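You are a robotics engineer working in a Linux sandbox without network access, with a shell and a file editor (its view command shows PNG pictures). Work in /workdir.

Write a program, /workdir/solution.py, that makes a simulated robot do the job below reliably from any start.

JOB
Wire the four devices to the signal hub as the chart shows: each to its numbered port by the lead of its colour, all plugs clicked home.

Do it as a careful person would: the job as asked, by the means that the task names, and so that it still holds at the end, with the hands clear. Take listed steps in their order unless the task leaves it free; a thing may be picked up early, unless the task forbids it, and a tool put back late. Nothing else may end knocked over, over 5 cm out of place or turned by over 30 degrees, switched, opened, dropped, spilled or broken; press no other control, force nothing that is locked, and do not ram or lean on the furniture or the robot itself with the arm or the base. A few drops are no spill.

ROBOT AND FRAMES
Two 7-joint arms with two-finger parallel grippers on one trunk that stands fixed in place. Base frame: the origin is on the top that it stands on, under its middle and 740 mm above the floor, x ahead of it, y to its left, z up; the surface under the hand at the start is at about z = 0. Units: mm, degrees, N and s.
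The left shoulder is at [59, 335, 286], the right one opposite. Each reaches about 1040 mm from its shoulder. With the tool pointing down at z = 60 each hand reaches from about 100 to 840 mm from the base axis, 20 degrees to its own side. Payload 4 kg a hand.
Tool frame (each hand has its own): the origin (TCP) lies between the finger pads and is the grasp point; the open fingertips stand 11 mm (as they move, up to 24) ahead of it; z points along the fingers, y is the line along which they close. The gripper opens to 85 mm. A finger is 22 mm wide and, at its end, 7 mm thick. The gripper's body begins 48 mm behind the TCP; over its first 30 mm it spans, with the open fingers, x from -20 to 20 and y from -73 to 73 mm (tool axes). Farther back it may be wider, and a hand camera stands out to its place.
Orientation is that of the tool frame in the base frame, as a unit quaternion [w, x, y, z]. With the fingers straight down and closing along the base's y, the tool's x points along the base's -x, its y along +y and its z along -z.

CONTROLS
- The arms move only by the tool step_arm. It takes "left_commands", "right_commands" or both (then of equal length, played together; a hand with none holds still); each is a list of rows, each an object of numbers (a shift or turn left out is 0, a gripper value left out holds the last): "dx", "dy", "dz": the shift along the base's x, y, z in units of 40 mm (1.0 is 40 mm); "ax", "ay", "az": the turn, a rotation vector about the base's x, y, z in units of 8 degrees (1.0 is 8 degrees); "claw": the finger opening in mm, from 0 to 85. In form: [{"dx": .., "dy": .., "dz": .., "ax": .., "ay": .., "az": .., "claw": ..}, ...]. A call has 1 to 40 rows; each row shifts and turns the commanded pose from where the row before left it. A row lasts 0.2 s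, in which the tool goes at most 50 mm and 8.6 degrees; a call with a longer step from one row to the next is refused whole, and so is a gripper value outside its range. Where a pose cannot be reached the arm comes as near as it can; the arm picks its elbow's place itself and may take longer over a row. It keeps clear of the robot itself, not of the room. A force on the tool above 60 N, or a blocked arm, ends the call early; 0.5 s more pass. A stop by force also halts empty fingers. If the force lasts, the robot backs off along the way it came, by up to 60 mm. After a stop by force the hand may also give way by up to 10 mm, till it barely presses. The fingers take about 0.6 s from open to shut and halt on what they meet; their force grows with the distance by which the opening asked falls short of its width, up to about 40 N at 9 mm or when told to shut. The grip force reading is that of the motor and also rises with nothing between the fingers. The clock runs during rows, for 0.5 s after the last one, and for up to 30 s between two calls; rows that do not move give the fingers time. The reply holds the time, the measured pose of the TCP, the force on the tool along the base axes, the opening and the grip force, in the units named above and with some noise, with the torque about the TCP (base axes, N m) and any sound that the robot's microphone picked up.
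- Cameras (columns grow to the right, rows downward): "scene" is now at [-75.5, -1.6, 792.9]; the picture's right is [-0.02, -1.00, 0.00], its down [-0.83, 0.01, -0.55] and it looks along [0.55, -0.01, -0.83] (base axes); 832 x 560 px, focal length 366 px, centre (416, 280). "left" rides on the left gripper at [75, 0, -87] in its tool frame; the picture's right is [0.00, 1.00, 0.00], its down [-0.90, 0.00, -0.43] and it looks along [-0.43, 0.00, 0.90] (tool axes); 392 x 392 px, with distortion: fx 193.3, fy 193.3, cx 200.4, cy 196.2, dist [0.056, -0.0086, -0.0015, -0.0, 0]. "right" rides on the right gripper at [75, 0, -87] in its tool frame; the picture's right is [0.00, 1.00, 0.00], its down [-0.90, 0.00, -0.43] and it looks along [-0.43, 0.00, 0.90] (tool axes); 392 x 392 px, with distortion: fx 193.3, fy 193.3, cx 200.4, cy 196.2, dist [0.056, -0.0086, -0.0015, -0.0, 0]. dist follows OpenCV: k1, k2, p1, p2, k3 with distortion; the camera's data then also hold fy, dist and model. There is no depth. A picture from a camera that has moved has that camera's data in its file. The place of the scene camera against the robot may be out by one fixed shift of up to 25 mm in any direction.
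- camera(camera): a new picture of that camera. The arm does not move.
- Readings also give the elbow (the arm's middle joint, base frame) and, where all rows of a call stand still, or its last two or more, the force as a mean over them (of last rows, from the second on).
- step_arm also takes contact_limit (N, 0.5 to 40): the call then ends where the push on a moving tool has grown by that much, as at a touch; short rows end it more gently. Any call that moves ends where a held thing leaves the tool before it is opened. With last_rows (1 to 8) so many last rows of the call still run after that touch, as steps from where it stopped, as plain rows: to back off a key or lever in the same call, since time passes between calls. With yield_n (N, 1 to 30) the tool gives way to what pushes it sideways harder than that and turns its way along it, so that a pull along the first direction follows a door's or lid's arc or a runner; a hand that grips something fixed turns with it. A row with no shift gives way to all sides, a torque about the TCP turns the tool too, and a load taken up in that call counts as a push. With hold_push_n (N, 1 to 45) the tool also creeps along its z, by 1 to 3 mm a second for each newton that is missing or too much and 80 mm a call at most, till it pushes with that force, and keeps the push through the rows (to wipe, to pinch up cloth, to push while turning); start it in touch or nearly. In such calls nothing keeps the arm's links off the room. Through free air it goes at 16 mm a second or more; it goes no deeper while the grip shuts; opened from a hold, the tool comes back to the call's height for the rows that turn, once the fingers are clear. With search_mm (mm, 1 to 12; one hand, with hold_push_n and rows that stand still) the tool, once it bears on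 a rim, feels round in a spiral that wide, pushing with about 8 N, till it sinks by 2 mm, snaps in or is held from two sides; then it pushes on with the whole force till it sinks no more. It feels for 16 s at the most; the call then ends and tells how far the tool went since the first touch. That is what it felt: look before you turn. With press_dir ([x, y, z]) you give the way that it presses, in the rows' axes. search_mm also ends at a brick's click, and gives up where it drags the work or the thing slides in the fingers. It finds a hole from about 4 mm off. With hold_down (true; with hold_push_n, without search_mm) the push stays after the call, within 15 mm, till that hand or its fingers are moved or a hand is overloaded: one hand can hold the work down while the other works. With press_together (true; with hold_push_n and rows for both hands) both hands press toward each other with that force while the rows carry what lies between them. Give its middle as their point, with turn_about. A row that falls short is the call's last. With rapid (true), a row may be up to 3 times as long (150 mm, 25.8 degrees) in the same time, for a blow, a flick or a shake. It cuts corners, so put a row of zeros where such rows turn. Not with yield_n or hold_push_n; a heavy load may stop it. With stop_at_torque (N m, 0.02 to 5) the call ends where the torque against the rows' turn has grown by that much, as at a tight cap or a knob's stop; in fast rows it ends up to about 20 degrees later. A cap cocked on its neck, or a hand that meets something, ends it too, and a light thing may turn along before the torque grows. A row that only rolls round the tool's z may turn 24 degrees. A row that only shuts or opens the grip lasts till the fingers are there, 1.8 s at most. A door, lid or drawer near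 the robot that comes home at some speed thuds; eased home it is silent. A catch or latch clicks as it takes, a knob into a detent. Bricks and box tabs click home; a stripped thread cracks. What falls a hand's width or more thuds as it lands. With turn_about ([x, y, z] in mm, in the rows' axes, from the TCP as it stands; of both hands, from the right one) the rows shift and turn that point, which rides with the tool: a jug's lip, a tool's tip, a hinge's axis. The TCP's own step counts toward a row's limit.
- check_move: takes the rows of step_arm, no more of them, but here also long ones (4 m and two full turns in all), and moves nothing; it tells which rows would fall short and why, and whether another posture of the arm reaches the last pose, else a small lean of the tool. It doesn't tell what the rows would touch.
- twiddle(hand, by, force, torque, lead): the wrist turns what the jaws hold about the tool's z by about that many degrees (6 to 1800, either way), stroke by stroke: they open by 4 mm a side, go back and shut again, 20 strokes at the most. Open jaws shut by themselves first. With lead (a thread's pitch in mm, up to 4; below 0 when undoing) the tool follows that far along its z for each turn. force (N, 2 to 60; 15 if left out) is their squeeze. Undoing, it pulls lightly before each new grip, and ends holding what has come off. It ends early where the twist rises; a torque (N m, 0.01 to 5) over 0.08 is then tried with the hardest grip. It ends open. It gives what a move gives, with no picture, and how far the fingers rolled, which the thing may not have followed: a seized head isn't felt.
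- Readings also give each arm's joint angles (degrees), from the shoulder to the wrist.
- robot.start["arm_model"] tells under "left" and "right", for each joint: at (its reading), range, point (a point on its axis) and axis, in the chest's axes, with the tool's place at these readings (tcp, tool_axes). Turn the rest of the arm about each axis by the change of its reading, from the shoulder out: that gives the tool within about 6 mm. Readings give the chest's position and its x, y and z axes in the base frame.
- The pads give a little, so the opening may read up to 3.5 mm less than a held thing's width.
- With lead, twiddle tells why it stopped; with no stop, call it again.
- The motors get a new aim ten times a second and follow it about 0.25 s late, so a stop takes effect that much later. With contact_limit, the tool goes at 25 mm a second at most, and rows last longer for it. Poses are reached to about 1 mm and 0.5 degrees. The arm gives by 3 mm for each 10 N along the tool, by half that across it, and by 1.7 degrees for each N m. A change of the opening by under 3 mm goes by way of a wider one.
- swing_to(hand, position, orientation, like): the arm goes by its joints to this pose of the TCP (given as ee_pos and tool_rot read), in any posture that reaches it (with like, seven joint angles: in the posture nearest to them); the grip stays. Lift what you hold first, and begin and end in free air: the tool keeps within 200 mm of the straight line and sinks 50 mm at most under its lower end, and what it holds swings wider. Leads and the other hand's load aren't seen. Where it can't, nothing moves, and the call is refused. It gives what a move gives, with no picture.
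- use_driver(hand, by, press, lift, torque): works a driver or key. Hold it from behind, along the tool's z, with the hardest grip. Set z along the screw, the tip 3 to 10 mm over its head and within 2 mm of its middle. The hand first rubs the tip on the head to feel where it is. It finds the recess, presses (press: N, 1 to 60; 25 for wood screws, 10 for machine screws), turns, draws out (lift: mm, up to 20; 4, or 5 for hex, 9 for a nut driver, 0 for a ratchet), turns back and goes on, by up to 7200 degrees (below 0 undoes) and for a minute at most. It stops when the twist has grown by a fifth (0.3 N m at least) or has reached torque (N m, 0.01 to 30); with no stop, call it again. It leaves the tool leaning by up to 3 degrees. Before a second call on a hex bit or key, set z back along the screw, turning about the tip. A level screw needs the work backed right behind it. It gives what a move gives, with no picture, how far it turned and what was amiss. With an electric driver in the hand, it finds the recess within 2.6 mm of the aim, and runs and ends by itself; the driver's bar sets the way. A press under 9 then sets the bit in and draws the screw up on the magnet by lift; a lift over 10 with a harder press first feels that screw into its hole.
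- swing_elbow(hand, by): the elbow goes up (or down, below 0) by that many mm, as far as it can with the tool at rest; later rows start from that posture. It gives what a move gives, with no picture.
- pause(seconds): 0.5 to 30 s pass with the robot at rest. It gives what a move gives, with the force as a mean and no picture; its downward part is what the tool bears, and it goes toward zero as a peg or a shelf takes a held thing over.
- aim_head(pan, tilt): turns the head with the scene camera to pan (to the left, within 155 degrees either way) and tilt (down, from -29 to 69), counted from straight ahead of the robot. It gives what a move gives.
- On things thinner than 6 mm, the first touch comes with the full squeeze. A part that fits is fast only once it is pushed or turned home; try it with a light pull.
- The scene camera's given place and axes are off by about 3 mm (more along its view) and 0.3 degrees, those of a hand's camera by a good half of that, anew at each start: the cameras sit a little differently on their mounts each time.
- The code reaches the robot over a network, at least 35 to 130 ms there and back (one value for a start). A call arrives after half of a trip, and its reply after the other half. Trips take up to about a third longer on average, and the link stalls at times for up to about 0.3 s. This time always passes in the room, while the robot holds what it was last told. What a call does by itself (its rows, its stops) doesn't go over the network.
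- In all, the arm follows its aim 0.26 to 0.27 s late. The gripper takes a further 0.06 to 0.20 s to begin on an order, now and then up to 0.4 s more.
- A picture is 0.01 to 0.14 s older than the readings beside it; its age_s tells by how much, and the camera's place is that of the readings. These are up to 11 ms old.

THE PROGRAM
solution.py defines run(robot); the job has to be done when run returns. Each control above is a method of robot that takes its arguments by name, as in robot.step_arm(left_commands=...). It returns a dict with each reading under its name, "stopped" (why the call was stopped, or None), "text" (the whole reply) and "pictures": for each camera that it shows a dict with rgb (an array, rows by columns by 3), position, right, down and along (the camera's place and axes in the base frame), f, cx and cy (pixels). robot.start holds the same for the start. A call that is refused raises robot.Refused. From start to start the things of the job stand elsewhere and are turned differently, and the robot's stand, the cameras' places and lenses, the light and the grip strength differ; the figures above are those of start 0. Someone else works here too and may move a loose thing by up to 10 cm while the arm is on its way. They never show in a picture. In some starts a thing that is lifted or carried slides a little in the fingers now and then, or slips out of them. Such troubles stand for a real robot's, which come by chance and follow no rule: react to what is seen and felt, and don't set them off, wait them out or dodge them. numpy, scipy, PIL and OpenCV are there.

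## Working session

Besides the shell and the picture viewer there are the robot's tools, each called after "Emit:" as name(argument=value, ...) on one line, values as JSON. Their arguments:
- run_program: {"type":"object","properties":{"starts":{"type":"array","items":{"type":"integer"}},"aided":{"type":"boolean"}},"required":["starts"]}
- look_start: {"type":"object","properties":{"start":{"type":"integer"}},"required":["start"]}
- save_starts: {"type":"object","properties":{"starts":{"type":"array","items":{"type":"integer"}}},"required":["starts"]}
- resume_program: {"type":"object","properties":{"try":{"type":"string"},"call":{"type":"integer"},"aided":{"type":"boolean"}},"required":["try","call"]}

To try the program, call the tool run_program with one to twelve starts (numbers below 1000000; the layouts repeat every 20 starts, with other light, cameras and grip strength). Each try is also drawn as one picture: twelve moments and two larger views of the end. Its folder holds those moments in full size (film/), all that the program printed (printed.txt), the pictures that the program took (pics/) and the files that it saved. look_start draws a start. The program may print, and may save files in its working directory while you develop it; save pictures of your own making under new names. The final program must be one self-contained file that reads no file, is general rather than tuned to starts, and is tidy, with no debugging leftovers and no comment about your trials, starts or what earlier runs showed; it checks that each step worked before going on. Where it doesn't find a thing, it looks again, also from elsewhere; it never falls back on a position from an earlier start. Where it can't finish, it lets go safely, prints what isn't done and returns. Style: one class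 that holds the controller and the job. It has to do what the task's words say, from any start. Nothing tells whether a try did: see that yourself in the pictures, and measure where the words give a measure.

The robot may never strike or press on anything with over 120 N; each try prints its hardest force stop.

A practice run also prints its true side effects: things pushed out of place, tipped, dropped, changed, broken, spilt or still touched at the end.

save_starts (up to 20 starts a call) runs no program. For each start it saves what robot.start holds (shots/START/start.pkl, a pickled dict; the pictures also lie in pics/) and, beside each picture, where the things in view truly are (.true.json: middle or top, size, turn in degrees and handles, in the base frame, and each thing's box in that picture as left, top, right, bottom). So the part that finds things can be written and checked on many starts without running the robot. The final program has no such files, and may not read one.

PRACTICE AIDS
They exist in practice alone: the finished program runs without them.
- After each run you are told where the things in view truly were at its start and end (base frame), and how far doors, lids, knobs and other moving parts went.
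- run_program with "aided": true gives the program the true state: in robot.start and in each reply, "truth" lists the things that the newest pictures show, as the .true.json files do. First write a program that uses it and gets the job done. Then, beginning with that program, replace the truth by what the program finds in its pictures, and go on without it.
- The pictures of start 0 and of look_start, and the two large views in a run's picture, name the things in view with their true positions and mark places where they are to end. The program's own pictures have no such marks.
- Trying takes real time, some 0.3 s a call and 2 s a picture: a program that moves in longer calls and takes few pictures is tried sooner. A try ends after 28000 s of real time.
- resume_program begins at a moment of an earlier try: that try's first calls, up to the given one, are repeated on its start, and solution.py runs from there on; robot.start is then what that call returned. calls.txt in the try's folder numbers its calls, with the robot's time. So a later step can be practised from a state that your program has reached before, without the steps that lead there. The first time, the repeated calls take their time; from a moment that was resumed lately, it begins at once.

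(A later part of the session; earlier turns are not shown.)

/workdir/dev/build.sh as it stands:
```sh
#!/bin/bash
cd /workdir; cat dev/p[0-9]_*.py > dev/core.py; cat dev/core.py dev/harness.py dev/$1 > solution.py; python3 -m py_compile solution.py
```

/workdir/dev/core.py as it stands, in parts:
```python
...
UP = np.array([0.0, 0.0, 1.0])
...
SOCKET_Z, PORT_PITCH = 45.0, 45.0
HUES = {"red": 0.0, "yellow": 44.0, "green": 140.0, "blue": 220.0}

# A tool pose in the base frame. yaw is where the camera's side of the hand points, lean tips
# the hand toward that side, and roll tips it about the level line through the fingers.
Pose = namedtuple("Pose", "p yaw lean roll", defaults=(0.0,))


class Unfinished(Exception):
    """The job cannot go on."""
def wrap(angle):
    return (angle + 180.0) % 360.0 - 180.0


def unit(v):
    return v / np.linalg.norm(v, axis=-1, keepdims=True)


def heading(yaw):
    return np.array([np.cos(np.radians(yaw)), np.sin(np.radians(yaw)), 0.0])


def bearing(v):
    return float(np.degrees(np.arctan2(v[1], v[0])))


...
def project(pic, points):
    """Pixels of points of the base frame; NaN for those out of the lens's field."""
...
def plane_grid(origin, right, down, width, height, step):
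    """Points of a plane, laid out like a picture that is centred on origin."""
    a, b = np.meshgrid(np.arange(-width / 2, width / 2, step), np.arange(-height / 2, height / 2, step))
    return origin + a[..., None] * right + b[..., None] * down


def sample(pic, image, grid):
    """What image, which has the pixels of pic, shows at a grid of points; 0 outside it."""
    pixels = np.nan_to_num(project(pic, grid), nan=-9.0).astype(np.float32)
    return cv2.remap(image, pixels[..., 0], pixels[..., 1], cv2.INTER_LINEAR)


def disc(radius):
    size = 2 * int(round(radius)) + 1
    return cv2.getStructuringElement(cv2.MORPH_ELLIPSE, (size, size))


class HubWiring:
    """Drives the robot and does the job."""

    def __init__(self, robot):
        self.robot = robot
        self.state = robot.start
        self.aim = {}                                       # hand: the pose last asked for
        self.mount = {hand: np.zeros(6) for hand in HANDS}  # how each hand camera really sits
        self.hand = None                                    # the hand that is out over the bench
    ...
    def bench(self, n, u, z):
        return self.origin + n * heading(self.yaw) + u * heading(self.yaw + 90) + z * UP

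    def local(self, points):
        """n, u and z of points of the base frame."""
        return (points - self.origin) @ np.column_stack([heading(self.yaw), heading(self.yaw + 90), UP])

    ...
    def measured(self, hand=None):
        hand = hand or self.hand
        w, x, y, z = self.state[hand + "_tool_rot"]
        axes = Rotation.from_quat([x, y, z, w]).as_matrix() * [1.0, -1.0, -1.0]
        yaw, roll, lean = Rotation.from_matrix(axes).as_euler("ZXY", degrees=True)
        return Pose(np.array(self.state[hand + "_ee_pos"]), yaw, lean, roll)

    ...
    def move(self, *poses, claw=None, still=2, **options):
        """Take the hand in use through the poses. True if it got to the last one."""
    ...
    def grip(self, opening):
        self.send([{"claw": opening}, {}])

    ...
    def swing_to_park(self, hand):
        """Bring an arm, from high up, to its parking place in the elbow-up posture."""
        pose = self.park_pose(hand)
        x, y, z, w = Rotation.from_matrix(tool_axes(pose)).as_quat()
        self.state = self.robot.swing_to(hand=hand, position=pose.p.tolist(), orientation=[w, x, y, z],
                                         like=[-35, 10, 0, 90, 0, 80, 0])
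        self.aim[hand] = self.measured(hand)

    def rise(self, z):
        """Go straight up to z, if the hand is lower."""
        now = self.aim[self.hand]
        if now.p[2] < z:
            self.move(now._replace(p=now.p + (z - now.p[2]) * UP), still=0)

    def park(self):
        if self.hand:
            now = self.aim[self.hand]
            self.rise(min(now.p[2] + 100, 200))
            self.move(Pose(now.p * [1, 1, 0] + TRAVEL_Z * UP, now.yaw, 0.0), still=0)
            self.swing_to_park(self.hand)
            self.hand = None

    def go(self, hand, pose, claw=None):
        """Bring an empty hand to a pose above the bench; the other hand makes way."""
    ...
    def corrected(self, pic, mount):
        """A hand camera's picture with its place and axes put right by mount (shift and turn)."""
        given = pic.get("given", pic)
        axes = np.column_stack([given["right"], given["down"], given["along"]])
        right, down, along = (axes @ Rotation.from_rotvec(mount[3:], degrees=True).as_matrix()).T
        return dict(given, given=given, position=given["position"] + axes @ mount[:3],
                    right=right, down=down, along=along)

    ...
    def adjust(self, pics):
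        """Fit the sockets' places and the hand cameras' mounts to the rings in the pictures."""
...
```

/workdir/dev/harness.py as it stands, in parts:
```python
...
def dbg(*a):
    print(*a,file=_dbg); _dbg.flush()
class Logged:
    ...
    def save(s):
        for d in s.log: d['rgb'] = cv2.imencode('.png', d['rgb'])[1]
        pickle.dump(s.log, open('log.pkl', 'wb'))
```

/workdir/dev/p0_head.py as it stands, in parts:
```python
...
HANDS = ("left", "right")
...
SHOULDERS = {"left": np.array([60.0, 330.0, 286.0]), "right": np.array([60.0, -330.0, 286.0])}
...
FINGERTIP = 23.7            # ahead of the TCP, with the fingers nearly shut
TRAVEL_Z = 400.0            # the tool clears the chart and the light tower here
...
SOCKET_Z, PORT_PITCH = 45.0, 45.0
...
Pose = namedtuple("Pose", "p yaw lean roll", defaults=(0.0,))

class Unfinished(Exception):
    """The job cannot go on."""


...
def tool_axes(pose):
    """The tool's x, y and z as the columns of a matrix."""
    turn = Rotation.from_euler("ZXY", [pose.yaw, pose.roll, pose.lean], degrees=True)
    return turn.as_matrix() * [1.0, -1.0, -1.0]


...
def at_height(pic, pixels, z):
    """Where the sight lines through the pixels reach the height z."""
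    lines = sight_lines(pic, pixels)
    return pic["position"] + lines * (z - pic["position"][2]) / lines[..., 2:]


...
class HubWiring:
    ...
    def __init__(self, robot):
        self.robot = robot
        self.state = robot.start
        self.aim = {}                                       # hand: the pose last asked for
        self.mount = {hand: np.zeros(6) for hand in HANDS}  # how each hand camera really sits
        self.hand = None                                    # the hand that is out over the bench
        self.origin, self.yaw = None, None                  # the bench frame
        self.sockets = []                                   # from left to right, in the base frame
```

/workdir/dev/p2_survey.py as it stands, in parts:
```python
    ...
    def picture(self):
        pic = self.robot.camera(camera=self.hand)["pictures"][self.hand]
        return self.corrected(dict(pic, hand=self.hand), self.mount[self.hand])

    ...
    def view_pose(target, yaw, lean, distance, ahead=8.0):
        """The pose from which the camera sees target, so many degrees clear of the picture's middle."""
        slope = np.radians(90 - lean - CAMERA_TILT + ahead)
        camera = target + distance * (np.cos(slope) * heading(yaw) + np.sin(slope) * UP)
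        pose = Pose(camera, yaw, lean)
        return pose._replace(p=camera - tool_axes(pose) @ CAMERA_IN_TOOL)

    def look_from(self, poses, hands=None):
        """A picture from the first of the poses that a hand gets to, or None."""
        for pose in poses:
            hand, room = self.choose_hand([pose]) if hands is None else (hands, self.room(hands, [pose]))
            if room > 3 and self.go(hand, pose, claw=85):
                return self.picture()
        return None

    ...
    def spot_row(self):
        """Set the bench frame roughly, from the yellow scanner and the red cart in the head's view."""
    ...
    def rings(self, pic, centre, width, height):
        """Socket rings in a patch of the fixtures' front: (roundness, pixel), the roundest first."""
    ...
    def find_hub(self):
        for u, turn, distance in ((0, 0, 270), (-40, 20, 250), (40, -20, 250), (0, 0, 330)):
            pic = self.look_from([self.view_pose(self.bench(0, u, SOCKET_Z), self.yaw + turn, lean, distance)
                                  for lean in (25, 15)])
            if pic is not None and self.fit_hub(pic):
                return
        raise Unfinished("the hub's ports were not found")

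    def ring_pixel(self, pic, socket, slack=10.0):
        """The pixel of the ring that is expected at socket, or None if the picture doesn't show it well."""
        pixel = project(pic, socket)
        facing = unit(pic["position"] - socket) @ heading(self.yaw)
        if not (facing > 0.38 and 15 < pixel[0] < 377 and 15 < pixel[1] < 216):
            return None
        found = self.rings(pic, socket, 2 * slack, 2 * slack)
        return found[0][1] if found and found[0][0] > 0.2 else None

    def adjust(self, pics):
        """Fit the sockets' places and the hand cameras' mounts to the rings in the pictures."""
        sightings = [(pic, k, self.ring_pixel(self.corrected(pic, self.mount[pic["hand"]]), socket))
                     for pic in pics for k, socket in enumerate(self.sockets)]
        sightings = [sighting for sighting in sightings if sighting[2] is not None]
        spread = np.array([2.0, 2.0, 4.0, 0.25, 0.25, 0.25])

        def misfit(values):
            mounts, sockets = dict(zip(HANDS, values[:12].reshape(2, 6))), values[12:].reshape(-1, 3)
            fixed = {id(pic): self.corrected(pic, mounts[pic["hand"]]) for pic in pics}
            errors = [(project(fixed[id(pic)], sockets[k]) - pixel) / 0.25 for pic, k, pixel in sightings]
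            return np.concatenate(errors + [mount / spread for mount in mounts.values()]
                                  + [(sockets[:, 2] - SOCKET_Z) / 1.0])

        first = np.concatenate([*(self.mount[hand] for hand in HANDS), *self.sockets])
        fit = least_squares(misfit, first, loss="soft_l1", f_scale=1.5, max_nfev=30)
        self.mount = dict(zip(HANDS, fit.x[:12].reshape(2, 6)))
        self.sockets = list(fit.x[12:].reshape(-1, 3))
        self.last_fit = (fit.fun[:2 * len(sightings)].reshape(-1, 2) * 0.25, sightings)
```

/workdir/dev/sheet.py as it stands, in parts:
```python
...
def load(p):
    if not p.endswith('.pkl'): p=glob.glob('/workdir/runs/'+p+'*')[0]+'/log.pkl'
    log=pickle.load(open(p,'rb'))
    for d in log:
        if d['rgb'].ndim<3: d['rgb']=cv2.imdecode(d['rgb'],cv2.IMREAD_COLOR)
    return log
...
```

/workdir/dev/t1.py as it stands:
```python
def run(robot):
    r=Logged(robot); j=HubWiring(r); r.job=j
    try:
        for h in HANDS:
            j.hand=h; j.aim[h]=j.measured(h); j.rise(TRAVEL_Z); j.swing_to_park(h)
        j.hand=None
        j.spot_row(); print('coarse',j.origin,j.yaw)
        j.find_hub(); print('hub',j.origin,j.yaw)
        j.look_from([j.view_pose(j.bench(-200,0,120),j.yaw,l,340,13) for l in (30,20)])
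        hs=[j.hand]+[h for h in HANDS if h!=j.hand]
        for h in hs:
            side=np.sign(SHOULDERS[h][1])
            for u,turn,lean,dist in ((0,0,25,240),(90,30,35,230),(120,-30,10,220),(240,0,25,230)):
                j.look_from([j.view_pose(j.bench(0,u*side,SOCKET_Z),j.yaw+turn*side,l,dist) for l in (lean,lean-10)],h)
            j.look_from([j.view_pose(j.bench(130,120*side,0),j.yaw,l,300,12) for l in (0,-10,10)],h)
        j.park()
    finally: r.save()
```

```bash
cd /workdir; python3 - <<'EOF'
s=open('dev/p0_head.py').read()
s=s.replace('''HUES = {"red": 0.0, "yellow": 44.0, "green": 140.0, "blue": 220.0}
''','''HUES = {"red": 0.0, "yellow": 49.0, "green": 146.0, "blue": 223.0}
# A plug's pieces as (place along its axis, radius) at both ends; 0 is the coloured body's middle.
BODY = ((-12.0, 7.5), (12.0, 7.5))
BOOT = ((-20.5, 2.9), (-12.0, 4.8))
STUB = ((-26.0, 2.2), (-20.5, 2.2))
COLLAR = ((12.0, 8.0), (22.0, 8.0))
NOSE = ((22.0, 4.5), (34.0, 4.5))
PLUG_RADIUS, SEATED_N, TIP = 8.0, 22.0, 34.0
''')
s=s.replace('''defaults=(0.0,))
''','''defaults=(0.0,))
# A plug: the middle of its body, the way its nose points, and how well a picture bears that out.
Plug = namedtuple("Plug", "colour p axis match", defaults=(0.0,))
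''')
s=s.replace('''class HubWiring:''','''def pointing(yaw, pitch):
    return heading(yaw) * np.cos(np.radians(pitch)) + UP * np.sin(np.radians(pitch))


def pitch_of(axis):
    return float(np.degrees(np.arcsin(axis[2])))


def outline_distance(pic, plug, piece, pixels):
    """How many pixels each of pixels lies outside the outline of a piece of a plug."""
    side = unit(np.cross(UP, plug.axis))
    angles = np.radians(np.arange(0, 360, 15))[:, None]
    circle = np.cos(angles) * side + np.sin(angles) * np.cross(plug.axis, side)
    rim = project(pic, np.vstack([plug.p + place * plug.axis + radius * circle for place, radius in piece]))
    if np.isnan(rim).any():
        return np.full(len(pixels), 99.0)
    hull = rim[cv2.convexHull(rim.astype(np.float32), returnPoints=False)[:, 0]]
    edges = unit(np.roll(hull, -1, 0) - hull)
    outward = np.column_stack([edges[:, 1], -edges[:, 0]])
    return (pixels @ outward.T - (hull * outward).sum(1)).max(1)


class HubWiring:''')
s=s.replace('''in the base frame

''','''in the base frame
        self.widths = []                                    # (u, half width) of the hub, then the devices

''') if 'self.widths' not in s else s
open('dev/p0_head.py','w').write(s)
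EOF
grep -n "self.widths" dev/p0_head.py; cat > dev/p4_plugs.py <<'EOF'

    # ------------------------------------------------------------------ finding plugs

    def analyse(self, pic):
        """Add to a picture how much each pixel has each lead's colour, and which pixels count."""
        if "colours" in pic:
            return pic
        rgb = pic["rgb"].astype(np.float32) + 1.0
        patch = plane_grid(self.bench(130, 0, 0), heading(self.yaw + 90), heading(self.yaw), 900, 240, 6.0)
        table = sample(pic, rgb, patch).reshape(-1, 3)
        table = table[(table.min(1) > 50) & (table.min(1) > 0.6 * table.max(1))]
        white = np.median(table, 0) if len(table) > 30 else np.array([162.0, 150.0, 132.0])
        hue, saturation, value = cv2.split(cv2.cvtColor(rgb / white.astype(np.float32), cv2.COLOR_RGB2HSV))
        strength = np.clip((saturation - 0.15) / 0.33, 0, 1) * np.clip((value - 0.14) / 0.08, 0, 1)
        pic["colours"] = {name: strength * np.clip((30 - abs(wrap(hue - own))) / 8, 0, 1)
                          for name, own in HUES.items()}
        hidden = np.zeros(hue.shape, np.uint8)
        for u, half in self.widths:
            front = [self.bench(n, u + side * (half + 1), z)
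                     for n in (0.5, -30, -70) for side in (-1, 0, 1) for z in (0, 40, 84)]
            corners = project(pic, np.array(front))
            corners = corners[~np.isnan(corners[:, 0])]
            if len(corners) > 2:
                cv2.fillConvexPoly(hidden, cv2.convexHull(np.round(corners).astype(np.int32)), 1)
        pic["open"] = (hidden == 0) & (value > 0.16)
        return pic

    def fit_plug(self, pics, plug, moves, spreads):
        """Shift and turn a plug till its outline fits the pictures.

        moves gives the plug for a vector of numbers, and spreads the size that each is likely to have.
        """
        views = []
        for pic in map(self.analyse, pics):
            centre = project(pic, plug.p)
            scale = pic["f"] / max((plug.p - pic["position"]) @ pic["along"], 40.0)
            if not (0 < centre[0] < 392 and 0 < centre[1] < 392):
                continue
            low, high = np.clip(centre - 45 * scale, 0, 391).astype(int), np.clip(centre + 45 * scale, 0, 391).astype(int)
            pixels = np.mgrid[low[0]:high[0] + 1, low[1]:high[1] + 1].reshape(2, -1).T
            near = np.min([outline_distance(pic, plug, piece, pixels) for piece in (BODY, BOOT, COLLAR)], 0)
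            pixels = pixels[near < 5 * scale + 1.5]
            at = (pixels[:, 1], pixels[:, 0])
            others = np.max([image[at] for name, image in pic["colours"].items() if name != plug.colour], 0)
            views.append((pic, pixels, pic["colours"][plug.colour][at], pic["open"][at] * (1 - 0.8 * others), scale))
        if not views:
            return plug._replace(match=0.0)

        def drawn(pic, pixels, trial):
            def cover(*pieces):
                distance = np.min([outline_distance(pic, trial, piece, pixels) for piece in pieces], 0)
                return np.clip(0.62 - distance / 1.8, 0, 1)
            if (pic["position"] - trial.p) @ trial.axis > BODY[1][0]:
                return np.minimum(cover(BODY, BOOT, STUB), np.clip(1.24 - cover(COLLAR), 0, 1))
            return cover(BODY, BOOT, STUB)

        def misfit(values):
            trial = moves(values)
            return np.concatenate([(drawn(pic, pixels, trial) - seen) * weight * 2.5 / max(scale, 1.0)
                                   for pic, pixels, seen, weight, scale in views] + [values / spreads])

        values = least_squares(misfit, np.zeros(len(spreads)), x_scale=spreads, max_nfev=14, xtol=1e-3,
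                               jac=lambda v: self.slopes(misfit, v)).x
        plug = moves(values)
        shared = either = 0.0
        for pic, pixels, seen, weight, _ in views:
            model = drawn(pic, pixels, plug)
            shared += (np.minimum(model, seen) * weight).sum()
            either += (np.maximum(model, seen) * weight).sum() + 0.3 * (model * (1 - weight)).sum()
        return plug._replace(match=shared / max(either, 1.0))

    @staticmethod
    def slopes(function, values, step=0.15):
        here = function(values)
        return np.column_stack([(function(values + step * one) - here) / step for one in np.eye(len(values))])

    def fit_lying(self, pics, plug):
        """Fit a plug that lies on the table or on a cable."""
        yaw = bearing(plug.axis)
        base = plug.p * [1, 1, 0] + PLUG_RADIUS * UP

        def moves(v):
            return plug._replace(p=base + v[:3], axis=pointing(yaw + v[3], v[4]))
        return self.fit_plug(pics, plug, moves, np.array([8.0, 8.0, 1.0, 25.0, 1.5]))

    def table_map(self, pic, z):
        """The table in front of the row as a grid of points, one a millimetre, with each colour's share."""
        grid = plane_grid(self.bench(150, 0, z), heading(self.yaw + 90), heading(self.yaw), 1100, 440, 1.0)
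        self.analyse(pic)
        return grid, {name: sample(pic, (image * pic["open"]).astype(np.float32), grid)
                      for name, image in pic["colours"].items()}

    def loose_plugs(self, pic, colours):
        """The plugs of these colours that a picture shows lying loose, the clearest first."""
        grid, maps = self.table_map(pic, PLUG_RADIUS)
        plugs = []
        for colour in colours:
            mask = (maps[colour] > 0.5).astype(np.uint8)
            thick = cv2.morphologyEx(cv2.morphologyEx(mask, cv2.MORPH_CLOSE, disc(1)), cv2.MORPH_OPEN, disc(5))
            labels, count = ndimage.label(thick)
            for k in range(1, count + 1):
                points = grid[labels == k]
                pixel = project(pic, points.mean(0))
                if not (90 < len(points) < 1600 and 8 < pixel[0] < 384 and 8 < pixel[1] < 384):
                    continue
                guesses = self.guess_plugs(pic, colour, points.mean(0))
                fits = [self.fit_lying([pic], self.fit_lying([pic], guess)) for guess in guesses]
                plugs.append(max(fits, key=lambda plug: plug.match))
        return sorted(plugs, key=lambda plug: -plug.match)

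    def guess_plugs(self, pic, colour, middle):
        """The two likeliest ways in which a plug may lie about middle."""
        image = (pic["colours"][colour] * pic["open"]).astype(np.float32)
        yaws = np.arange(0, 360, 10)
        # Along the axis: the body, the boot and the cable have the colour; beside and ahead there is none.
        probes = np.array([(-9, 0, 1), (9, 0, 1), (-9, 5, 0.5), (-9, -5, 0.5), (9, 5, 0.5), (9, -5, 0.5),
                           (-16, 0, 1), (-20, 0, 1), (-25, 0, 0.7), (19, 0, -1), (25, 0, -1),
                           (0, 13, -0.4), (0, -13, -0.4), (-20, 9, -0.4), (-20, -9, -0.4)])
        shifts = plane_grid(np.zeros(3), heading(0), heading(90), 10, 10, 2.0).reshape(-1, 3) + [1, 1, 0]
        scores = np.array([sample(pic, image, middle + shifts[:, None] + probes[:, :1] * heading(yaw)
                                  + probes[:, 1:2] * heading(yaw + 90)) @ probes[:, 2] for yaw in yaws])
        best = scores.max(1)
        first = best.argmax()
        second = np.where(abs(wrap(yaws - yaws[first])) > 60, best, -99).argmax()
        return [Plug(colour, middle + shifts[scores[k].argmax()], heading(yaws[k]))
                for k in (first, second) if best[k] > best[first] - 1.5]
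EOF
python3 - <<'EOF'
s=open('/workdir/dev/p0_head.py').read()
if 'self.widths' not in s:
    s=s.rstrip('\n')+"\n        self.widths = []                                    # (u, half width) of each fixture\n\n"
open('/workdir/dev/p0_head.py','w').write(s)
EOF
dev/build.sh t1.py; cat > dev/evalplug.py <<'EOF'
import sys,time; sys.path.insert(0,'/workdir/dev')
from core import *; from sheet import *
np.set_printoptions(precision=1,suppress=True,linewidth=200)
class R: start=None
def vs_truth(pl,T):
    c=[t for t in T or [] if t['name']==pl.colour+' plug']
    if not c: return None
    t=min(c,key=lambda t:np.linalg.norm(pl.p+7.5*pl.axis-t['centre']))
    e=pl.p+7.5*pl.axis-t['centre']; s=np.cross(UP,pl.axis)
    return np.array([e@pl.axis,e@s,e[2],(bearing(pl.axis)-t['yaw'])%180-90,pitch_of(pl.axis)])
if __name__=='__main__':
  for run in ('005_start0','005_start4'):
    log=load(run); j=HubWiring(R); j.origin=log[3]['job']['origin']; j.yaw=log[3]['job']['yaw']
    j.sockets=[j.bench(0,u,45) for u in (-300,-180,-67.5,-22.5,22.5,67.5,180,295)]
    j.adjust([log[1]]+log[3:]); S=np.array(j.sockets); j.origin=S[2:6].mean(0)*[1,1,0]; j.yaw=bearing(S[-1]-S[0])-90
    j.widths=[(0,97),(-300,31),(-180,35),(180,30),(295,29)]
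    for i in (7,12,3,9):
        pic=j.corrected(log[i],j.mount[log[i]['hand']]); t=time.time()
        pls=j.loose_plugs(pic,HUES); print(run,i,time.time()-t)
        for p in pls: print('  ',p.colour,j.local(p.p),round(wrap(bearing(p.axis)-j.yaw)),round(p.match,2),vs_truth(p,log[i]['truth']))
EOF
python3 dev/evalplug.py
```

```text
150:        self.widths = []                                    # (u, half width) of the hub, then the devices
005_start0 7 1.0703063011169434
   blue [209.1 118.4   9.1] -92 0.92 [-0.2 -1.5  1.   0.7 -1. ]
   blue [167.4 119.9   9. ] -92 0.92 [-0.4 -0.8  0.9 -0.4 -1.1]
   red [77.6 83.8  8.5] -100 0.91 [-0.5 -0.5  0.5  0.2  0.4]
   red [36.2 90.9  8.4] -100 0.89 [-0.5 -0.8  0.4 -0.9  0.2]
   yellow [129.6   2.9  10.7] 121 0.87 [ 1.2 -0.3  2.1  2.8 -4.5]
   green [  62.6 -114.     7.2] 128 0.86 [ 0.9  2.5 -0.8  1.6  0.5]
   yellow [ 92.7 -17.3  10. ] 122 0.86 [ 0.9  0.2  1.5  3.8 -3.9]
   green [ 97.  -88.7   7.5] 127 0.85 [ 0.6  1.2 -0.4  1.   1. ]
005_start0 12 0.9977774620056152
   yellow [ 93.5 -18.2   9.4] 118 0.88 [-0.  -0.6  1.7 -0.2  2.3]
   green [  64.2 -112.4    7.3] 126 0.88 [ 1.2  0.1 -0.6  0.2  0.8]
   yellow [130.3   1.1   9.6] 118 0.88 [-0.5 -0.3  2.   0.1  2.9]
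   green [ 98.3 -87.8   7.3] 126 0.88 [ 0.5 -0.5 -0.6  0.   0.8]
   blue [167.9 118.    7.8] -92 0.86 [ 1.6 -0.1 -0.1  0.2  0.7]
   red [78.1 83.8  7.3] -102 0.84 [-0.5 -0.3 -0.9 -1.8 -1.3]
   red [37.4 90.3  7.8] -102 0.84 [-0.1  0.1 -0.4 -3.  -1.9]
005_start0 3 1.0836851596832275
   yellow [130.1   2.7  12.3] 118 0.94 [ 1.  -1.   4.4 -0.5  0.4]
   green [  62.8 -113.2    5.5] 125 0.93 [ 1.2  1.5 -2.2 -1.1  2.6]
   green [ 97.2 -88.    5.9] 124 0.92 [ 0.9  0.3 -1.5 -1.9  4.6]
   yellow [ 95.2 -16.8  15.4] 119 0.89 [ 0.3 -2.6  7.4  0.6  0. ]
   red [78.7 82.3  9.5] -99 0.89 [0.9 1.  1.5 0.7 0.4]
   red [37.7 89.7  8.9] -100 0.89 [ 0.5  0.8  0.7 -1.5 -1.6]
005_start0 9 1.1267690658569336
   green [ 97.4 -86.6   6. ] 126 0.94 [ 2.  -0.5 -1.8 -0.1  1.3]
   green [  63.4 -111.5    5.9] 126 0.94 [ 2.3  0.2 -2.  -0.2  1.1]
   yellow [ 92.8 -18.8   9.8] 118 0.9 [-0.1  0.4  2.4  0.1  4.2]
   yellow [129.3   0.4  10.3] 119 0.9 [-0.6  1.   2.7  0.7  3.1]
   red [36.3 91.4  7.1] -102 0.77 [-0.9 -1.2 -1.1 -3.2 -1.7]
   red [77.7 84.2  7. ] -100 0.76 [-0.8 -0.5 -1.  -0.5 -0.5]
005_start4 7 1.0587570667266846
   blue [195.2   5.4   9. ] -114 0.93 [ 0.2 -1.4  1.2  0.1  1.6]
   red [166.   95.1   8.2] -114 0.92 [-0.2 -0.2  0.3 -0.1  0.4]
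   blue [157.1  22.3   9.1] -114 0.92 [ 0.2 -1.2  1.3  0.4  1.4]
   red [128.1 112.1   8.7] -114 0.9 [-0.3  0.1  0.7  0.1 -0.1]
   yellow [107.3  15.6  10. ] 88 0.85 [-0.   0.3  1.4  2.1 -4.9]
   green [149.1 -90.1   6.9] 115 0.83 [ 0.8  0.5 -0.9  0.6  1. ]
   yellow [66.1 19.7 10.2] 88 0.83 [ 0.6 -0.1  1.6  3.  -4.3]
   yellow [110.4 -88.8   7.9] -87 0.56 [119.   -3.5   0.4   7.1   3.4]
005_start4 12 1.0521924495697021
   blue [195.2   4.5   8.3] -114 0.9 [ 1.  -1.  -0.  -0.2 -2.7]
   yellow [107.5  14.2   9.5] 85 0.9 [-1.2 -0.4  1.8 -1.3  2. ]
   blue [157.   21.3   8.7] -115 0.89 [ 1.1 -0.9  0.3 -0.6 -2.5]
   green [149.1 -90.2   6.8] 114 0.87 [ 0.8  0.5 -1.   0.3  1.3]
   yellow [66.6 17.3 10.3] 84 0.85 [-1.5 -1.5  2.7 -1.3  2.4]
   red [128.  110.7   8.4] -115 0.85 [ 1.   0.3  0.2 -1.4 -1.4]
   red [165.8  94.2   8. ] -115 0.85 [ 0.7 -0.2 -0.2 -1.2 -1.1]
005_start4 3 0.9764959812164307
   yellow [107.9  15.4  13. ] 85 0.92 [ 0.  -0.6  5.1 -1.1  0.4]
   red [127.5 109.6   9.8] -112 0.91 [2.3 0.7 2.1 1.9 2.4]
   yellow [68.9 17.7 16.9] 86 0.89 [-1.4 -3.3  8.5  1.4 -2.8]
005_start4 9 1.2190494537353516
   green [149.  -89.8   7.4] 114 0.95 [ 1.2  0.4 -0.6  0.2  0.1]
   yellow [106.6  13.7   9.5] 85 0.91 [-1.6  0.4  2.3 -1.4  5.8]
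   yellow [66.  16.  10.9] 83 0.88 [-2.6 -1.   3.6 -1.5  5.5]
   green [ 111.1 -107.7    6.4] -66 0.53 [14.3 -0.5 -0.2  0.1 11.2]
```

```bash
cd /workdir; python3 - <<'EOF'
s=open('dev/p4_plugs.py').read()
s=s.replace("def drawn(pic, pixels, trial):","def drawn(pic, pixels, trial, bleed):")
s=s.replace("np.clip(0.62 - distance / 1.8, 0, 1)","np.clip(0.5 + (bleed - distance) / 1.8, 0, 1)")
s=s.replace("np.clip(1.24 - cover(COLLAR), 0, 1))","np.clip(1 + bleed / 0.9 - cover(COLLAR), 0, 1))")
s=s.replace("""            trial = moves(values)
            return np.concatenate([(drawn(pic, pixels, trial) - seen)""","""            trial = moves(values[:-1])
            return np.concatenate([(drawn(pic, pixels, trial, values[-1]) - seen)""")
s=s.replace("""        values = least_squares(misfit""","""        spreads = np.append(spreads, 2.0)   # the last number is how far the colour bleeds past the outline
        values = least_squares(misfit""")
s=s.replace("plug = moves(values)\n","plug = moves(values[:-1])\n").replace("model = drawn(pic, pixels, plug)","model = drawn(pic, pixels, plug, np.clip(values[-1], -0.7, 1.0))")
s=s.replace("np.array([8.0, 8.0, 1.0, 25.0, 1.5])","np.array([8.0, 8.0, 0.4, 25.0, 0.8])")
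open('dev/p4_plugs.py','w').write(s)
s=open('dev/p2_survey.py').read()
s=s.replace("found[0][0] > 0.2 else","found[0][0] > 0.4 else").replace("        self.last_fit = (fit.fun[:2 * len(sightings)].reshape(-1, 2) * 0.25, sightings)\n","")
s+='''
    def new_sockets(self, pic):
        """Add the sockets of devices that a picture shows squarely."""
        middle = self.local(pic["position"])[1]
        for roundness, pixel in self.rings(pic, self.bench(0, middle, SOCKET_Z), 330, 16):
            point = at_height(pic, pixel, SOCKET_Z)
            if (roundness > 0.45 and pixel[1] < 216 and abs(self.local(point)[0]) < 12
                    and all(np.linalg.norm(point - known) > 30 for known in self.sockets)):
                self.sockets.append(point)

    def half_width(self, pic, u, least, most):
        """Half the width of the fixture whose front has its middle at u."""
        grid = plane_grid(self.bench(0, u, 36), heading(self.yaw + 90), -UP, 2 * most + 1, 40, 1.0)
        patch = np.sqrt(sample(pic, pic["rgb"].astype(np.float32), grid))
        edges = np.sqrt(np.linalg.norm(np.gradient(patch, axis=1), axis=2)).mean(0)
        return least + int(np.argmax((edges[most:] * edges[most::-1])[least:]))

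    def survey(self):
        """Find the sockets and calibrate both hand cameras on them; return the pictures taken."""
        self.sockets = [self.bench(0, (k - 1.5) * PORT_PITCH, SOCKET_Z) for k in range(4)]
        pics = []
        for hand in sorted(HANDS, key=lambda name: name != self.hand):
            side = np.sign(SHOULDERS[hand][1])
            for u, turn, lean, distance, ahead in ((0, 0, 30, 210, 2), (70, 30, 38, 220, 8),
                                                   (150, -28, 22, 210, 2), (235, 0, 28, 190, 1)):
                poses = [self.view_pose(self.bench(0, side * u, SOCKET_Z), self.yaw + side * turn,
                                        lean + more, distance, ahead) for more in (0, -5, -10, 6)]
                pic = self.look_from(poses, hand)
                if pic is None and u > 200:
                    pic = self.look_from(poses)
                if pic is not None:
                    pics.append(pic)
                    if turn == 0:
                        self.new_sockets(pic)
        for u in (200, -200, 300, -300, 380, -380):
            if len(self.sockets) < 8:
                pic = self.look_from([self.view_pose(self.bench(0, u, SOCKET_Z), self.yaw, lean, 220, 2)
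                                      for lean in (25, 18, 12)])
                if pic is not None:
                    pics.append(pic)
                    self.new_sockets(pic)
        if len(self.sockets) != 8:
            raise Unfinished(f"{len(self.sockets)} sockets were found instead of 8")
        self.adjust(pics)
        points = np.array(self.sockets)
        along = np.linalg.svd((points - points.mean(0))[:, :2])[2][0]
        self.origin = points[:4].mean(0) * [1, 1, 0]
        self.yaw += (bearing(along) - self.yaw) % 180 - 90
        pics = [self.corrected(pic, self.mount[pic["hand"]]) for pic in pics]
        self.widths = [(0.0, self.half_width(self.squarest(pics, self.bench(0, 0, SOCKET_Z)), 0, 85, 115))]
        for socket in self.sockets[4:]:
            u = self.local(socket)[1]
            self.widths.append((u, self.half_width(self.squarest(pics, socket), u, 22, 42)))
        return pics

    def squarest(self, pics, point):
        """The picture that shows the fixtures' front at point in the most detail."""
        def detail(pic):
            pixel, offset = project(pic, point), pic["position"] - point
            seen = 40 < pixel[0] < 352 and 30 < pixel[1] < 212
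            return seen * (offset @ heading(self.yaw)) / (offset @ offset)
        return max(pics, key=detail)
'''
open('dev/p2_survey.py','w').write(s)
s=open('dev/p0_head.py').read()
s=s.replace("self.sockets = []                                   # from left to right, in the base frame","self.sockets = []                                   # the hub's four, then the devices'")
s=s.rstrip('\n')+"""
        self.wiring = {}                                    # colour: the numbers of its two sockets
        self.seated = {}                                    # number of a socket: the colour in it

"""
s=s.replace('''

class Unfinished''','''# A way to pick a plug up and the socket that it is then to go to.
Pick = namedtuple("Pick", "cost hand pose opening plug socket")


class Unfinished''')
open('dev/p0_head.py','w').write(s)
EOF
cat > dev/p5_plan.py <<'EOF'

    # ------------------------------------------------------------------ planning a pick

    @staticmethod
    def hand_shape(opening):
        """Points on the outside of a hand and its camera, in the tool frame."""
        half = opening / 2
        sections = [(FINGERTIP, 11, half + 7), (12, 11, half + 8), (0, 11, half + 10), (-12, 12, half + 13),
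                    (-19, 14, half + 25), (-26, 14, half + 33), (-40, 14, half + 38), (-55, 20, 61),
                    (-70, 20, 67), (-85, 20, 56)]
        points = [(a * x, b * y, z) for z, x, y in sections for a in (-1, 0, 1) for b in (-1, -0.7, 0.7, 1)]
        points += [(radius * np.cos(a), radius * np.sin(a), z) for a in np.radians(np.arange(0, 360, 30))
                   for z, radius in ((-80, 38), (-110, 39), (-140, 42), (-170, 47), (-210, 47))]
        points += itertools.product((58, 92), (-17, 17), (-78, -115))
        points += itertools.product((45, 75), (-45, 0, 45), (-150, -180))
        return np.array(points, float)

    def clearance(self, points, others):
        """How far the nearest of the points is from the fixtures and from these other plugs."""
        local = self.local(points)
        boxes = [((-80, -self.widths[0][1], 0), (0, self.widths[0][1], 90))]
        for u, half in self.widths[1:]:
            boxes += [((-80, u - half, 0), (0, u + half, 138)), ((-55, u - 23, 0), (-8, u + 23, 225))]
        gaps = []
        for low, high in boxes:
            outside = np.maximum(low - local, local - high)
            gaps.append((np.linalg.norm(np.maximum(outside, 0), axis=1) + np.minimum(outside.max(1), 0)).min())
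        for plug in others:
            along = np.clip((points - plug.p) @ plug.axis, -12, 26)
            gaps.append(np.linalg.norm(points - plug.p - along[:, None] * plug.axis, axis=1).min() - PLUG_RADIUS)
        return min(gaps)

    def seated_plugs(self):
        return [Plug(colour, self.sockets[k] + SEATED_N * heading(self.yaw), -heading(self.yaw))
                for k, colour in self.seated.items()]

    def grasp_pose(self, plug, lean, roll, opening, along):
        """The pose with the plug's axis as deep between the pads as the table allows, and that depth."""
        pose = Pose(plug.p + along * plug.axis, bearing(-plug.axis), lean, roll)
        axes = tool_axes(pose)
        corner = 11 * abs(axes[2, 0]) + (opening / 2 + 7) * abs(axes[2, 1])
        depth = min((pose.p[2] - 1.3 - corner) / -axes[2, 2], 9.0)
        return pose._replace(p=pose.p - (FINGERTIP - depth) * axes[:, 2]), depth

    @staticmethod
    def backed_off(pose, distance):
        return pose._replace(p=pose.p - distance * tool_axes(pose)[:, 2])

    @staticmethod
    def in_tool(plug, pose):
        axes = tool_axes(pose)
        return plug._replace(p=(plug.p - pose.p) @ axes, axis=plug.axis @ axes)

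    @staticmethod
    def in_base(held, pose):
        axes = tool_axes(pose)
        return held._replace(p=pose.p + axes @ held.p, axis=axes @ held.axis)

    def socket_pose(self, held, socket, n, z=0.0):
        """The pose that has the held plug in line with a socket, its tip n in front of it and z above."""
        pose = Pose(self.sockets[socket] + n * heading(self.yaw) + z * UP, self.yaw, pitch_of(held.axis))
        return pose._replace(p=pose.p - tool_axes(pose) @ (held.p + TIP * held.axis))

    def carry_way(self, grasp, held, socket):
        """The poses from a grasp to a place in front of the socket."""
        height = 60.0 if held.colour in self.seated.values() else LIFT
        front = self.socket_pose(held, socket, 45, height)
        drawn = self.backed_off(grasp, 35)
        out = max(self.local(front.p)[0] - self.local(drawn.p)[0], 0)
        lifted = Pose(drawn.p * [1, 1, 0] + front.p[2] * UP + out * heading(self.yaw), grasp.yaw, grasp.lean)
        return [drawn, lifted, front, self.socket_pose(held, socket, 18)]

    def cable_in_way(self, pics, plug, pose, opening):
        """The share of the fingers' landing place that other leads take up."""
        axes = tool_axes(pose)
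        spot = pose.p + FINGERTIP * axes[:, 2]
        grid = plane_grid(spot * [1, 1, 0] + 3 * UP, heading(pose.yaw + 90), heading(pose.yaw), opening + 14, 24, 1.5)
        shares = [np.max([sample(pic, image.astype(np.float32), grid) for name, image in pic["colours"].items()
                          if name != plug.colour], 0) for pic in pics]
        return float(np.min(shares, 0).mean()) if shares else 0.0

    def plan_pick(self, plug, socket, others, pics, hands=HANDS):
        """The best way to take a plug to a socket, or None."""
        others = others + self.seated_plugs()
        options = []
        for lean, roll, opening, along in itertools.product((20, 14, 27, 34, 40), (0, 7, -7, 14, -14),
                                                            (32, 25), (0, -5, 6)):
            pose, depth = self.grasp_pose(plug, lean, roll, opening, along)
            if depth < 0.5 - 3.0 * np.sin(np.radians(lean)):
                continue
            shape = self.hand_shape(opening) @ tool_axes(pose).T
            gap = self.clearance(np.vstack([shape + self.backed_off(pose, back).p for back in (0, 15, 40)]), others)
            if gap < 0:
                continue
            cost = (abs(lean - 20) / 10 + abs(roll) / 6 + (32 - opening) / 14 + abs(along) / 8
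                    + max(7 - gap, 0) ** 2 / 6 + 60 * self.cable_in_way(pics, plug, pose, opening))
            options.append((cost, pose, opening))
        best = None
        for cost, pose, opening in sorted(options, key=lambda option: option[0])[:40]:
            if best and cost >= best.cost:
                break
            held = self.in_tool(plug, pose)
            home = self.socket_pose(held, socket, -12)
            if self.clearance(self.hand_shape(30) @ tool_axes(home).T + home.p, []) < 2:
                continue
            way = [self.backed_off(pose, 70), pose, *self.carry_way(pose, held, socket), home]
            for hand in hands:
                room = self.room(hand, way)
                total = cost + max(14 - room, 0) / 4 + 0.5 * (hand != self.hand)
                if room > 0 and (best is None or total < best.cost):
                    best = Pick(total, hand, pose, opening, plug, socket)
        return best
EOF
cat > dev/p6_job.py <<'EOF'

    # ------------------------------------------------------------------ handling a plug

    def gap(self):
        return self.state[self.hand + "_finger_gap"]

    def push_back(self):
        """The force with which the row pushes the hand away."""
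        return float(np.dot(self.state[self.hand + "_contact_force"], heading(self.yaw)))

    def overview(self, u, n=120.0):
        return self.look_from([self.view_pose(self.bench(n, u, 0), self.yaw + turn, lean, 290, 10)
                               for turn in (0, 25, -25) for lean in (5, -5, 15)])

    def fit_held(self, pic, held):
        """Where the plug sits between the pads, from a picture: it may slide along them and tip."""
        pose = self.measured()
        tilt = pitch_of(held.axis)
        across = np.cross([0.0, 1.0, 0.0], held.axis)

        def moves(v):
            trial = held._replace(p=held.p * [1, 0, 1] + v[0] * held.axis + v[1] * across + [0, v[2], 0],
                                  axis=pointing(180 + v[4], tilt + v[3]))
            return self.in_base(trial, pose)
        fit = self.fit_plug([pic], self.in_base(held, pose), moves, np.array([3.0, 0.5, 1.0, 2.0, 1.0]))
        return self.in_tool(fit, pose)

    def pick_up(self, pick, others, pics):
        """Close in on a plug, looking again on the way, and grasp it. Returns the held plug or None."""
        pose = self.backed_off(pick.pose, 70)
        above = pose._replace(p=pose.p * [1, 1, 0] + 170 * UP + 0 * heading(self.yaw), roll=0.0)
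        self.go(pick.hand, above, claw=pick.opening + 14)
        self.move(pose)
        pic = self.analyse(self.picture())
        plug = self.fit_lying([pic], self.fit_lying([pic], pick.plug))
        dbg('refit', plug, np.round(plug.p - pick.plug.p, 1), vs_truth(plug, self.robot.truth))
        if plug.match < 0.65:
            return None
        pick = self.plan_pick(plug, pick.socket, others, pics + [pic], [self.hand])
        dbg('replan', pick and pick[:4])
        if pick is None:
            return None
        self.move(self.backed_off(pick.pose, 40), self.backed_off(pick.pose, 12), claw=pick.opening)
        self.move(pick.pose, contact_limit=8)
        self.grip(0)
        self.grasp = pick.pose
        return self.in_tool(plug, self.measured())

    def plug_in(self, held, socket):
        self.move(*self.carry_way(self.grasp, held, socket))
        pic = self.picture()
        seen = self.fit_held(pic, held)
        dbg('held', np.round(held.p, 1), pitch_of(held.axis), 'seen', np.round(seen.p, 1), pitch_of(seen.axis), seen.match, vs_truth(self.in_base(seen, self.measured()), self.robot.truth))
        held = held._replace(p=held.p * [1, 0, 1])
        self.move(self.socket_pose(held, socket, 5))
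        self.move(self.socket_pose(held, socket, -35), contact_limit=20)
        tip = self.in_base(held, self.measured())
        dbg('tip', np.round(self.local(tip.p + TIP * tip.axis) - self.local(self.sockets[socket]), 1))
        ok = 'heard' in self.state
        now = self.measured()
        self.move(now._replace(p=now.p + 25 * heading(self.yaw)), contact_limit=5)
        dbg('tug', np.round(self.local(self.measured().p) - self.local(now.p), 1))
        self.grip(30)
        self.move(self.backed_off(self.aim[self.hand], 60), still=0)
        self.rise(170)
        return ok

    def wire(self, colour):
        side = np.sign(sum(self.local(self.sockets[k])[1] for k in self.wiring[colour]))
        for attempt in range(4):
            free = [k for k in self.wiring[colour] if k not in self.seated]
            if not free:
                return
            pic = self.overview(side * 130)
            plugs = [p for p in self.loose_plugs(pic, HUES) if p.match > 0.6]
            for p in plugs: dbg('  plug', p.colour, np.round(self.local(p.p)), round(wrap(bearing(p.axis) - self.yaw)), round(p.match, 2), vs_truth(p, self.robot.truth))
            own = [p for p in plugs if p.colour == colour]
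            picks = []
            for plug in own:
                for socket in free:
                    if len(free) == 2 and len(own) == 2:
                        mate = own[1] if plug is own[0] else own[0]
                        toward = self.local(self.sockets[sum(free) - socket])[1] - self.local(self.sockets[socket])[1]
                        if np.cross(plug.axis, mate.p - plug.p)[2] * toward > 0:
                            continue
                        if (socket < 4) != HUB_FIRST[colour]:
                            continue
                    picks.append(self.plan_pick(plug, socket, [p for p in plugs if p is not plug], [pic]))
            picks = [p for p in picks if p]
            if not picks:
                dbg('no pick', colour)
                return
            pick = min(picks, key=lambda p: p.cost)
            dbg('PICK', colour, pick.socket, pick[:4])
            held = self.pick_up(pick, [p for p in plugs if p is not pick.plug], [pic])
            if held is None:
                self.rise(170)
            elif self.plug_in(held, pick.socket):
                self.seated[pick.socket] = colour
EOF
cat >> dev/harness.py <<'EOF'
np.set_printoptions(precision=1,suppress=True,linewidth=200)
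def vs_truth(pl,T):
    c=[t for t in T or [] if t['name']==pl.colour+' plug']
    if not c: return None
    t=min(c,key=lambda t:np.linalg.norm(pl.p+7.5*pl.axis-t['centre']))
    e=pl.p+7.5*pl.axis-t['centre']; s=np.cross(UP,pl.axis)
    return np.array([e@pl.axis,e@s,e[2],(bearing(pl.axis)-t['yaw'])%180-90,pitch_of(pl.axis),90-t['tilt']])
EOF
cat > dev/t2.py <<'EOF'
LIFT=110
HUB_FIRST=dict(red=False,green=True,blue=True,yellow=True)
def run(robot):
    r=Logged(robot); j=HubWiring(r); r.job=j
    try:
        for h in HANDS:
            j.hand=h; j.aim[h]=j.measured(h); j.rise(TRAVEL_Z); j.swing_to_park(h)
        j.hand=None
        j.spot_row(); j.find_hub()
        j.look_from([j.view_pose(j.bench(-200,0,120),j.yaw,l,340,13) for l in (30,20)])
        j.survey(); dbg(j.local(np.array(j.sockets)).T,j.widths,j.mount)
        o=4+np.argsort([j.local(s)[1] for s in j.sockets[4:]])
        j.wiring=dict(yellow=(o[1],0),blue=(o[2],1),green=(o[0],2),red=(o[3],3))
        for c in ('red','green','blue','yellow'): j.wire(c)
        j.overview(0)
        j.park(); print(j.seated)
    finally: r.save()
EOF
dev/build.sh t2.py; python3 dev/evalplug.py | head -12
```

```text
005_start0 7 1.1711652278900146
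   blue [209.1 118.3   8.1] -92 0.93 [-0.1 -1.5  0.   0.6 -0.3]
   blue [167.3 119.2   8. ] -92 0.93 [ 0.3 -0.8 -0.  -0.   0.1]
   red [77.4 83.9  8.1] -100 0.92 [-0.5 -0.6  0.1  0.2  0.1]
   yellow [129.4   1.    8. ] 119 0.9 [-0.2  0.8 -0.1  1.4 -0.8]
   yellow [ 92.4 -19.1   8. ] 120 0.89 [-0.3  1.2 -0.1  2.  -0.8]
   red [36.  90.9  8.1] -100 0.89 [-0.4 -1.   0.1 -1.   0.1]
   green [  63.1 -113.6    7.9] 129 0.88 [ 1.   2.  -0.1  2.8 -0.5]
   green [ 97.2 -88.6   8. ] 128 0.86 [ 0.6  1.1 -0.   2.3 -0. ]
005_start0 12 1.0794315338134766
   green [  64.6 -112.5    8.1] 126 0.91 [ 0.9 -0.1  0.1  0.5  0.2]
   green [ 98.4 -87.7   8. ] 126 0.91 [ 0.6 -0.6  0.1  0.1  0.2]
```

Emit:
run_program(starts=[16], aided=true)

```text
start 16: the program ran to its end; ended at 353 s after 219 calls; force stops 0; side effects: none; picture: runs/006_start16/film.png
truly, at the start (base frame, mm): yellow lead middle [571.0, -124.0, 3.0]; yellow plug middle [497.0, -18.0, 8.0], turned -154.0 degrees; yellow plug middle [535.0, 0.0, 8.0], turned -154.0 degrees; green lead middle [429.0, -280.0, 3.0]; green plug middle [448.0, -150.0, 8.0], turned -34.0 degrees; green plug middle [483.0, -173.0, 8.0], turned -34.0 degrees; blue lead middle [559.0, 205.0, 3.0]; blue plug middle [551.0, 76.0, 8.0], turned -2.0 degrees; blue plug middle [593.0, 81.0, 8.0], turned 8.0 degrees; red lead middle [494.0, 274.0, 3.0]; red plug middle [456.0, 150.0, 8.0], turned 171.0 degrees; red plug middle [496.0, 146.0, 8.0], turned -7.0 degrees; wiring chart middle [188.0, 18.0, 133.0], turned 95.0 degrees
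truly, at the end (base frame, mm): yellow lead middle [533.0, -104.0, 14.0]; yellow plug middle [416.0, -68.0, 45.0], turned -93.0 degrees; yellow plug middle [424.0, -54.0, 8.0], turned -123.0 degrees; green lead middle [502.0, -136.0, 24.0]; green plug middle [415.0, -300.0, 45.0], turned -95.0 degrees; green plug middle [416.0, 22.0, 44.0], turned -71.0 degrees; blue lead middle [528.0, 60.0, 23.0]; blue plug middle [415.0, 180.0, 45.0], turned -84.0 degrees; blue plug middle [446.0, -94.0, 17.0], turned -20.0 degrees; red lead middle [520.0, 183.0, 78.0]; red plug middle [415.0, 295.0, 46.0], turned -67.0 degrees; red plug middle [415.0, 68.0, 46.0], turned 84.0 degrees
{np.int64(6): 'red', 3: 'red', 2: 'green', np.int64(5): 'green', 1: 'blue', np.int64(7): 'blue', 0: 'yellow'}
```

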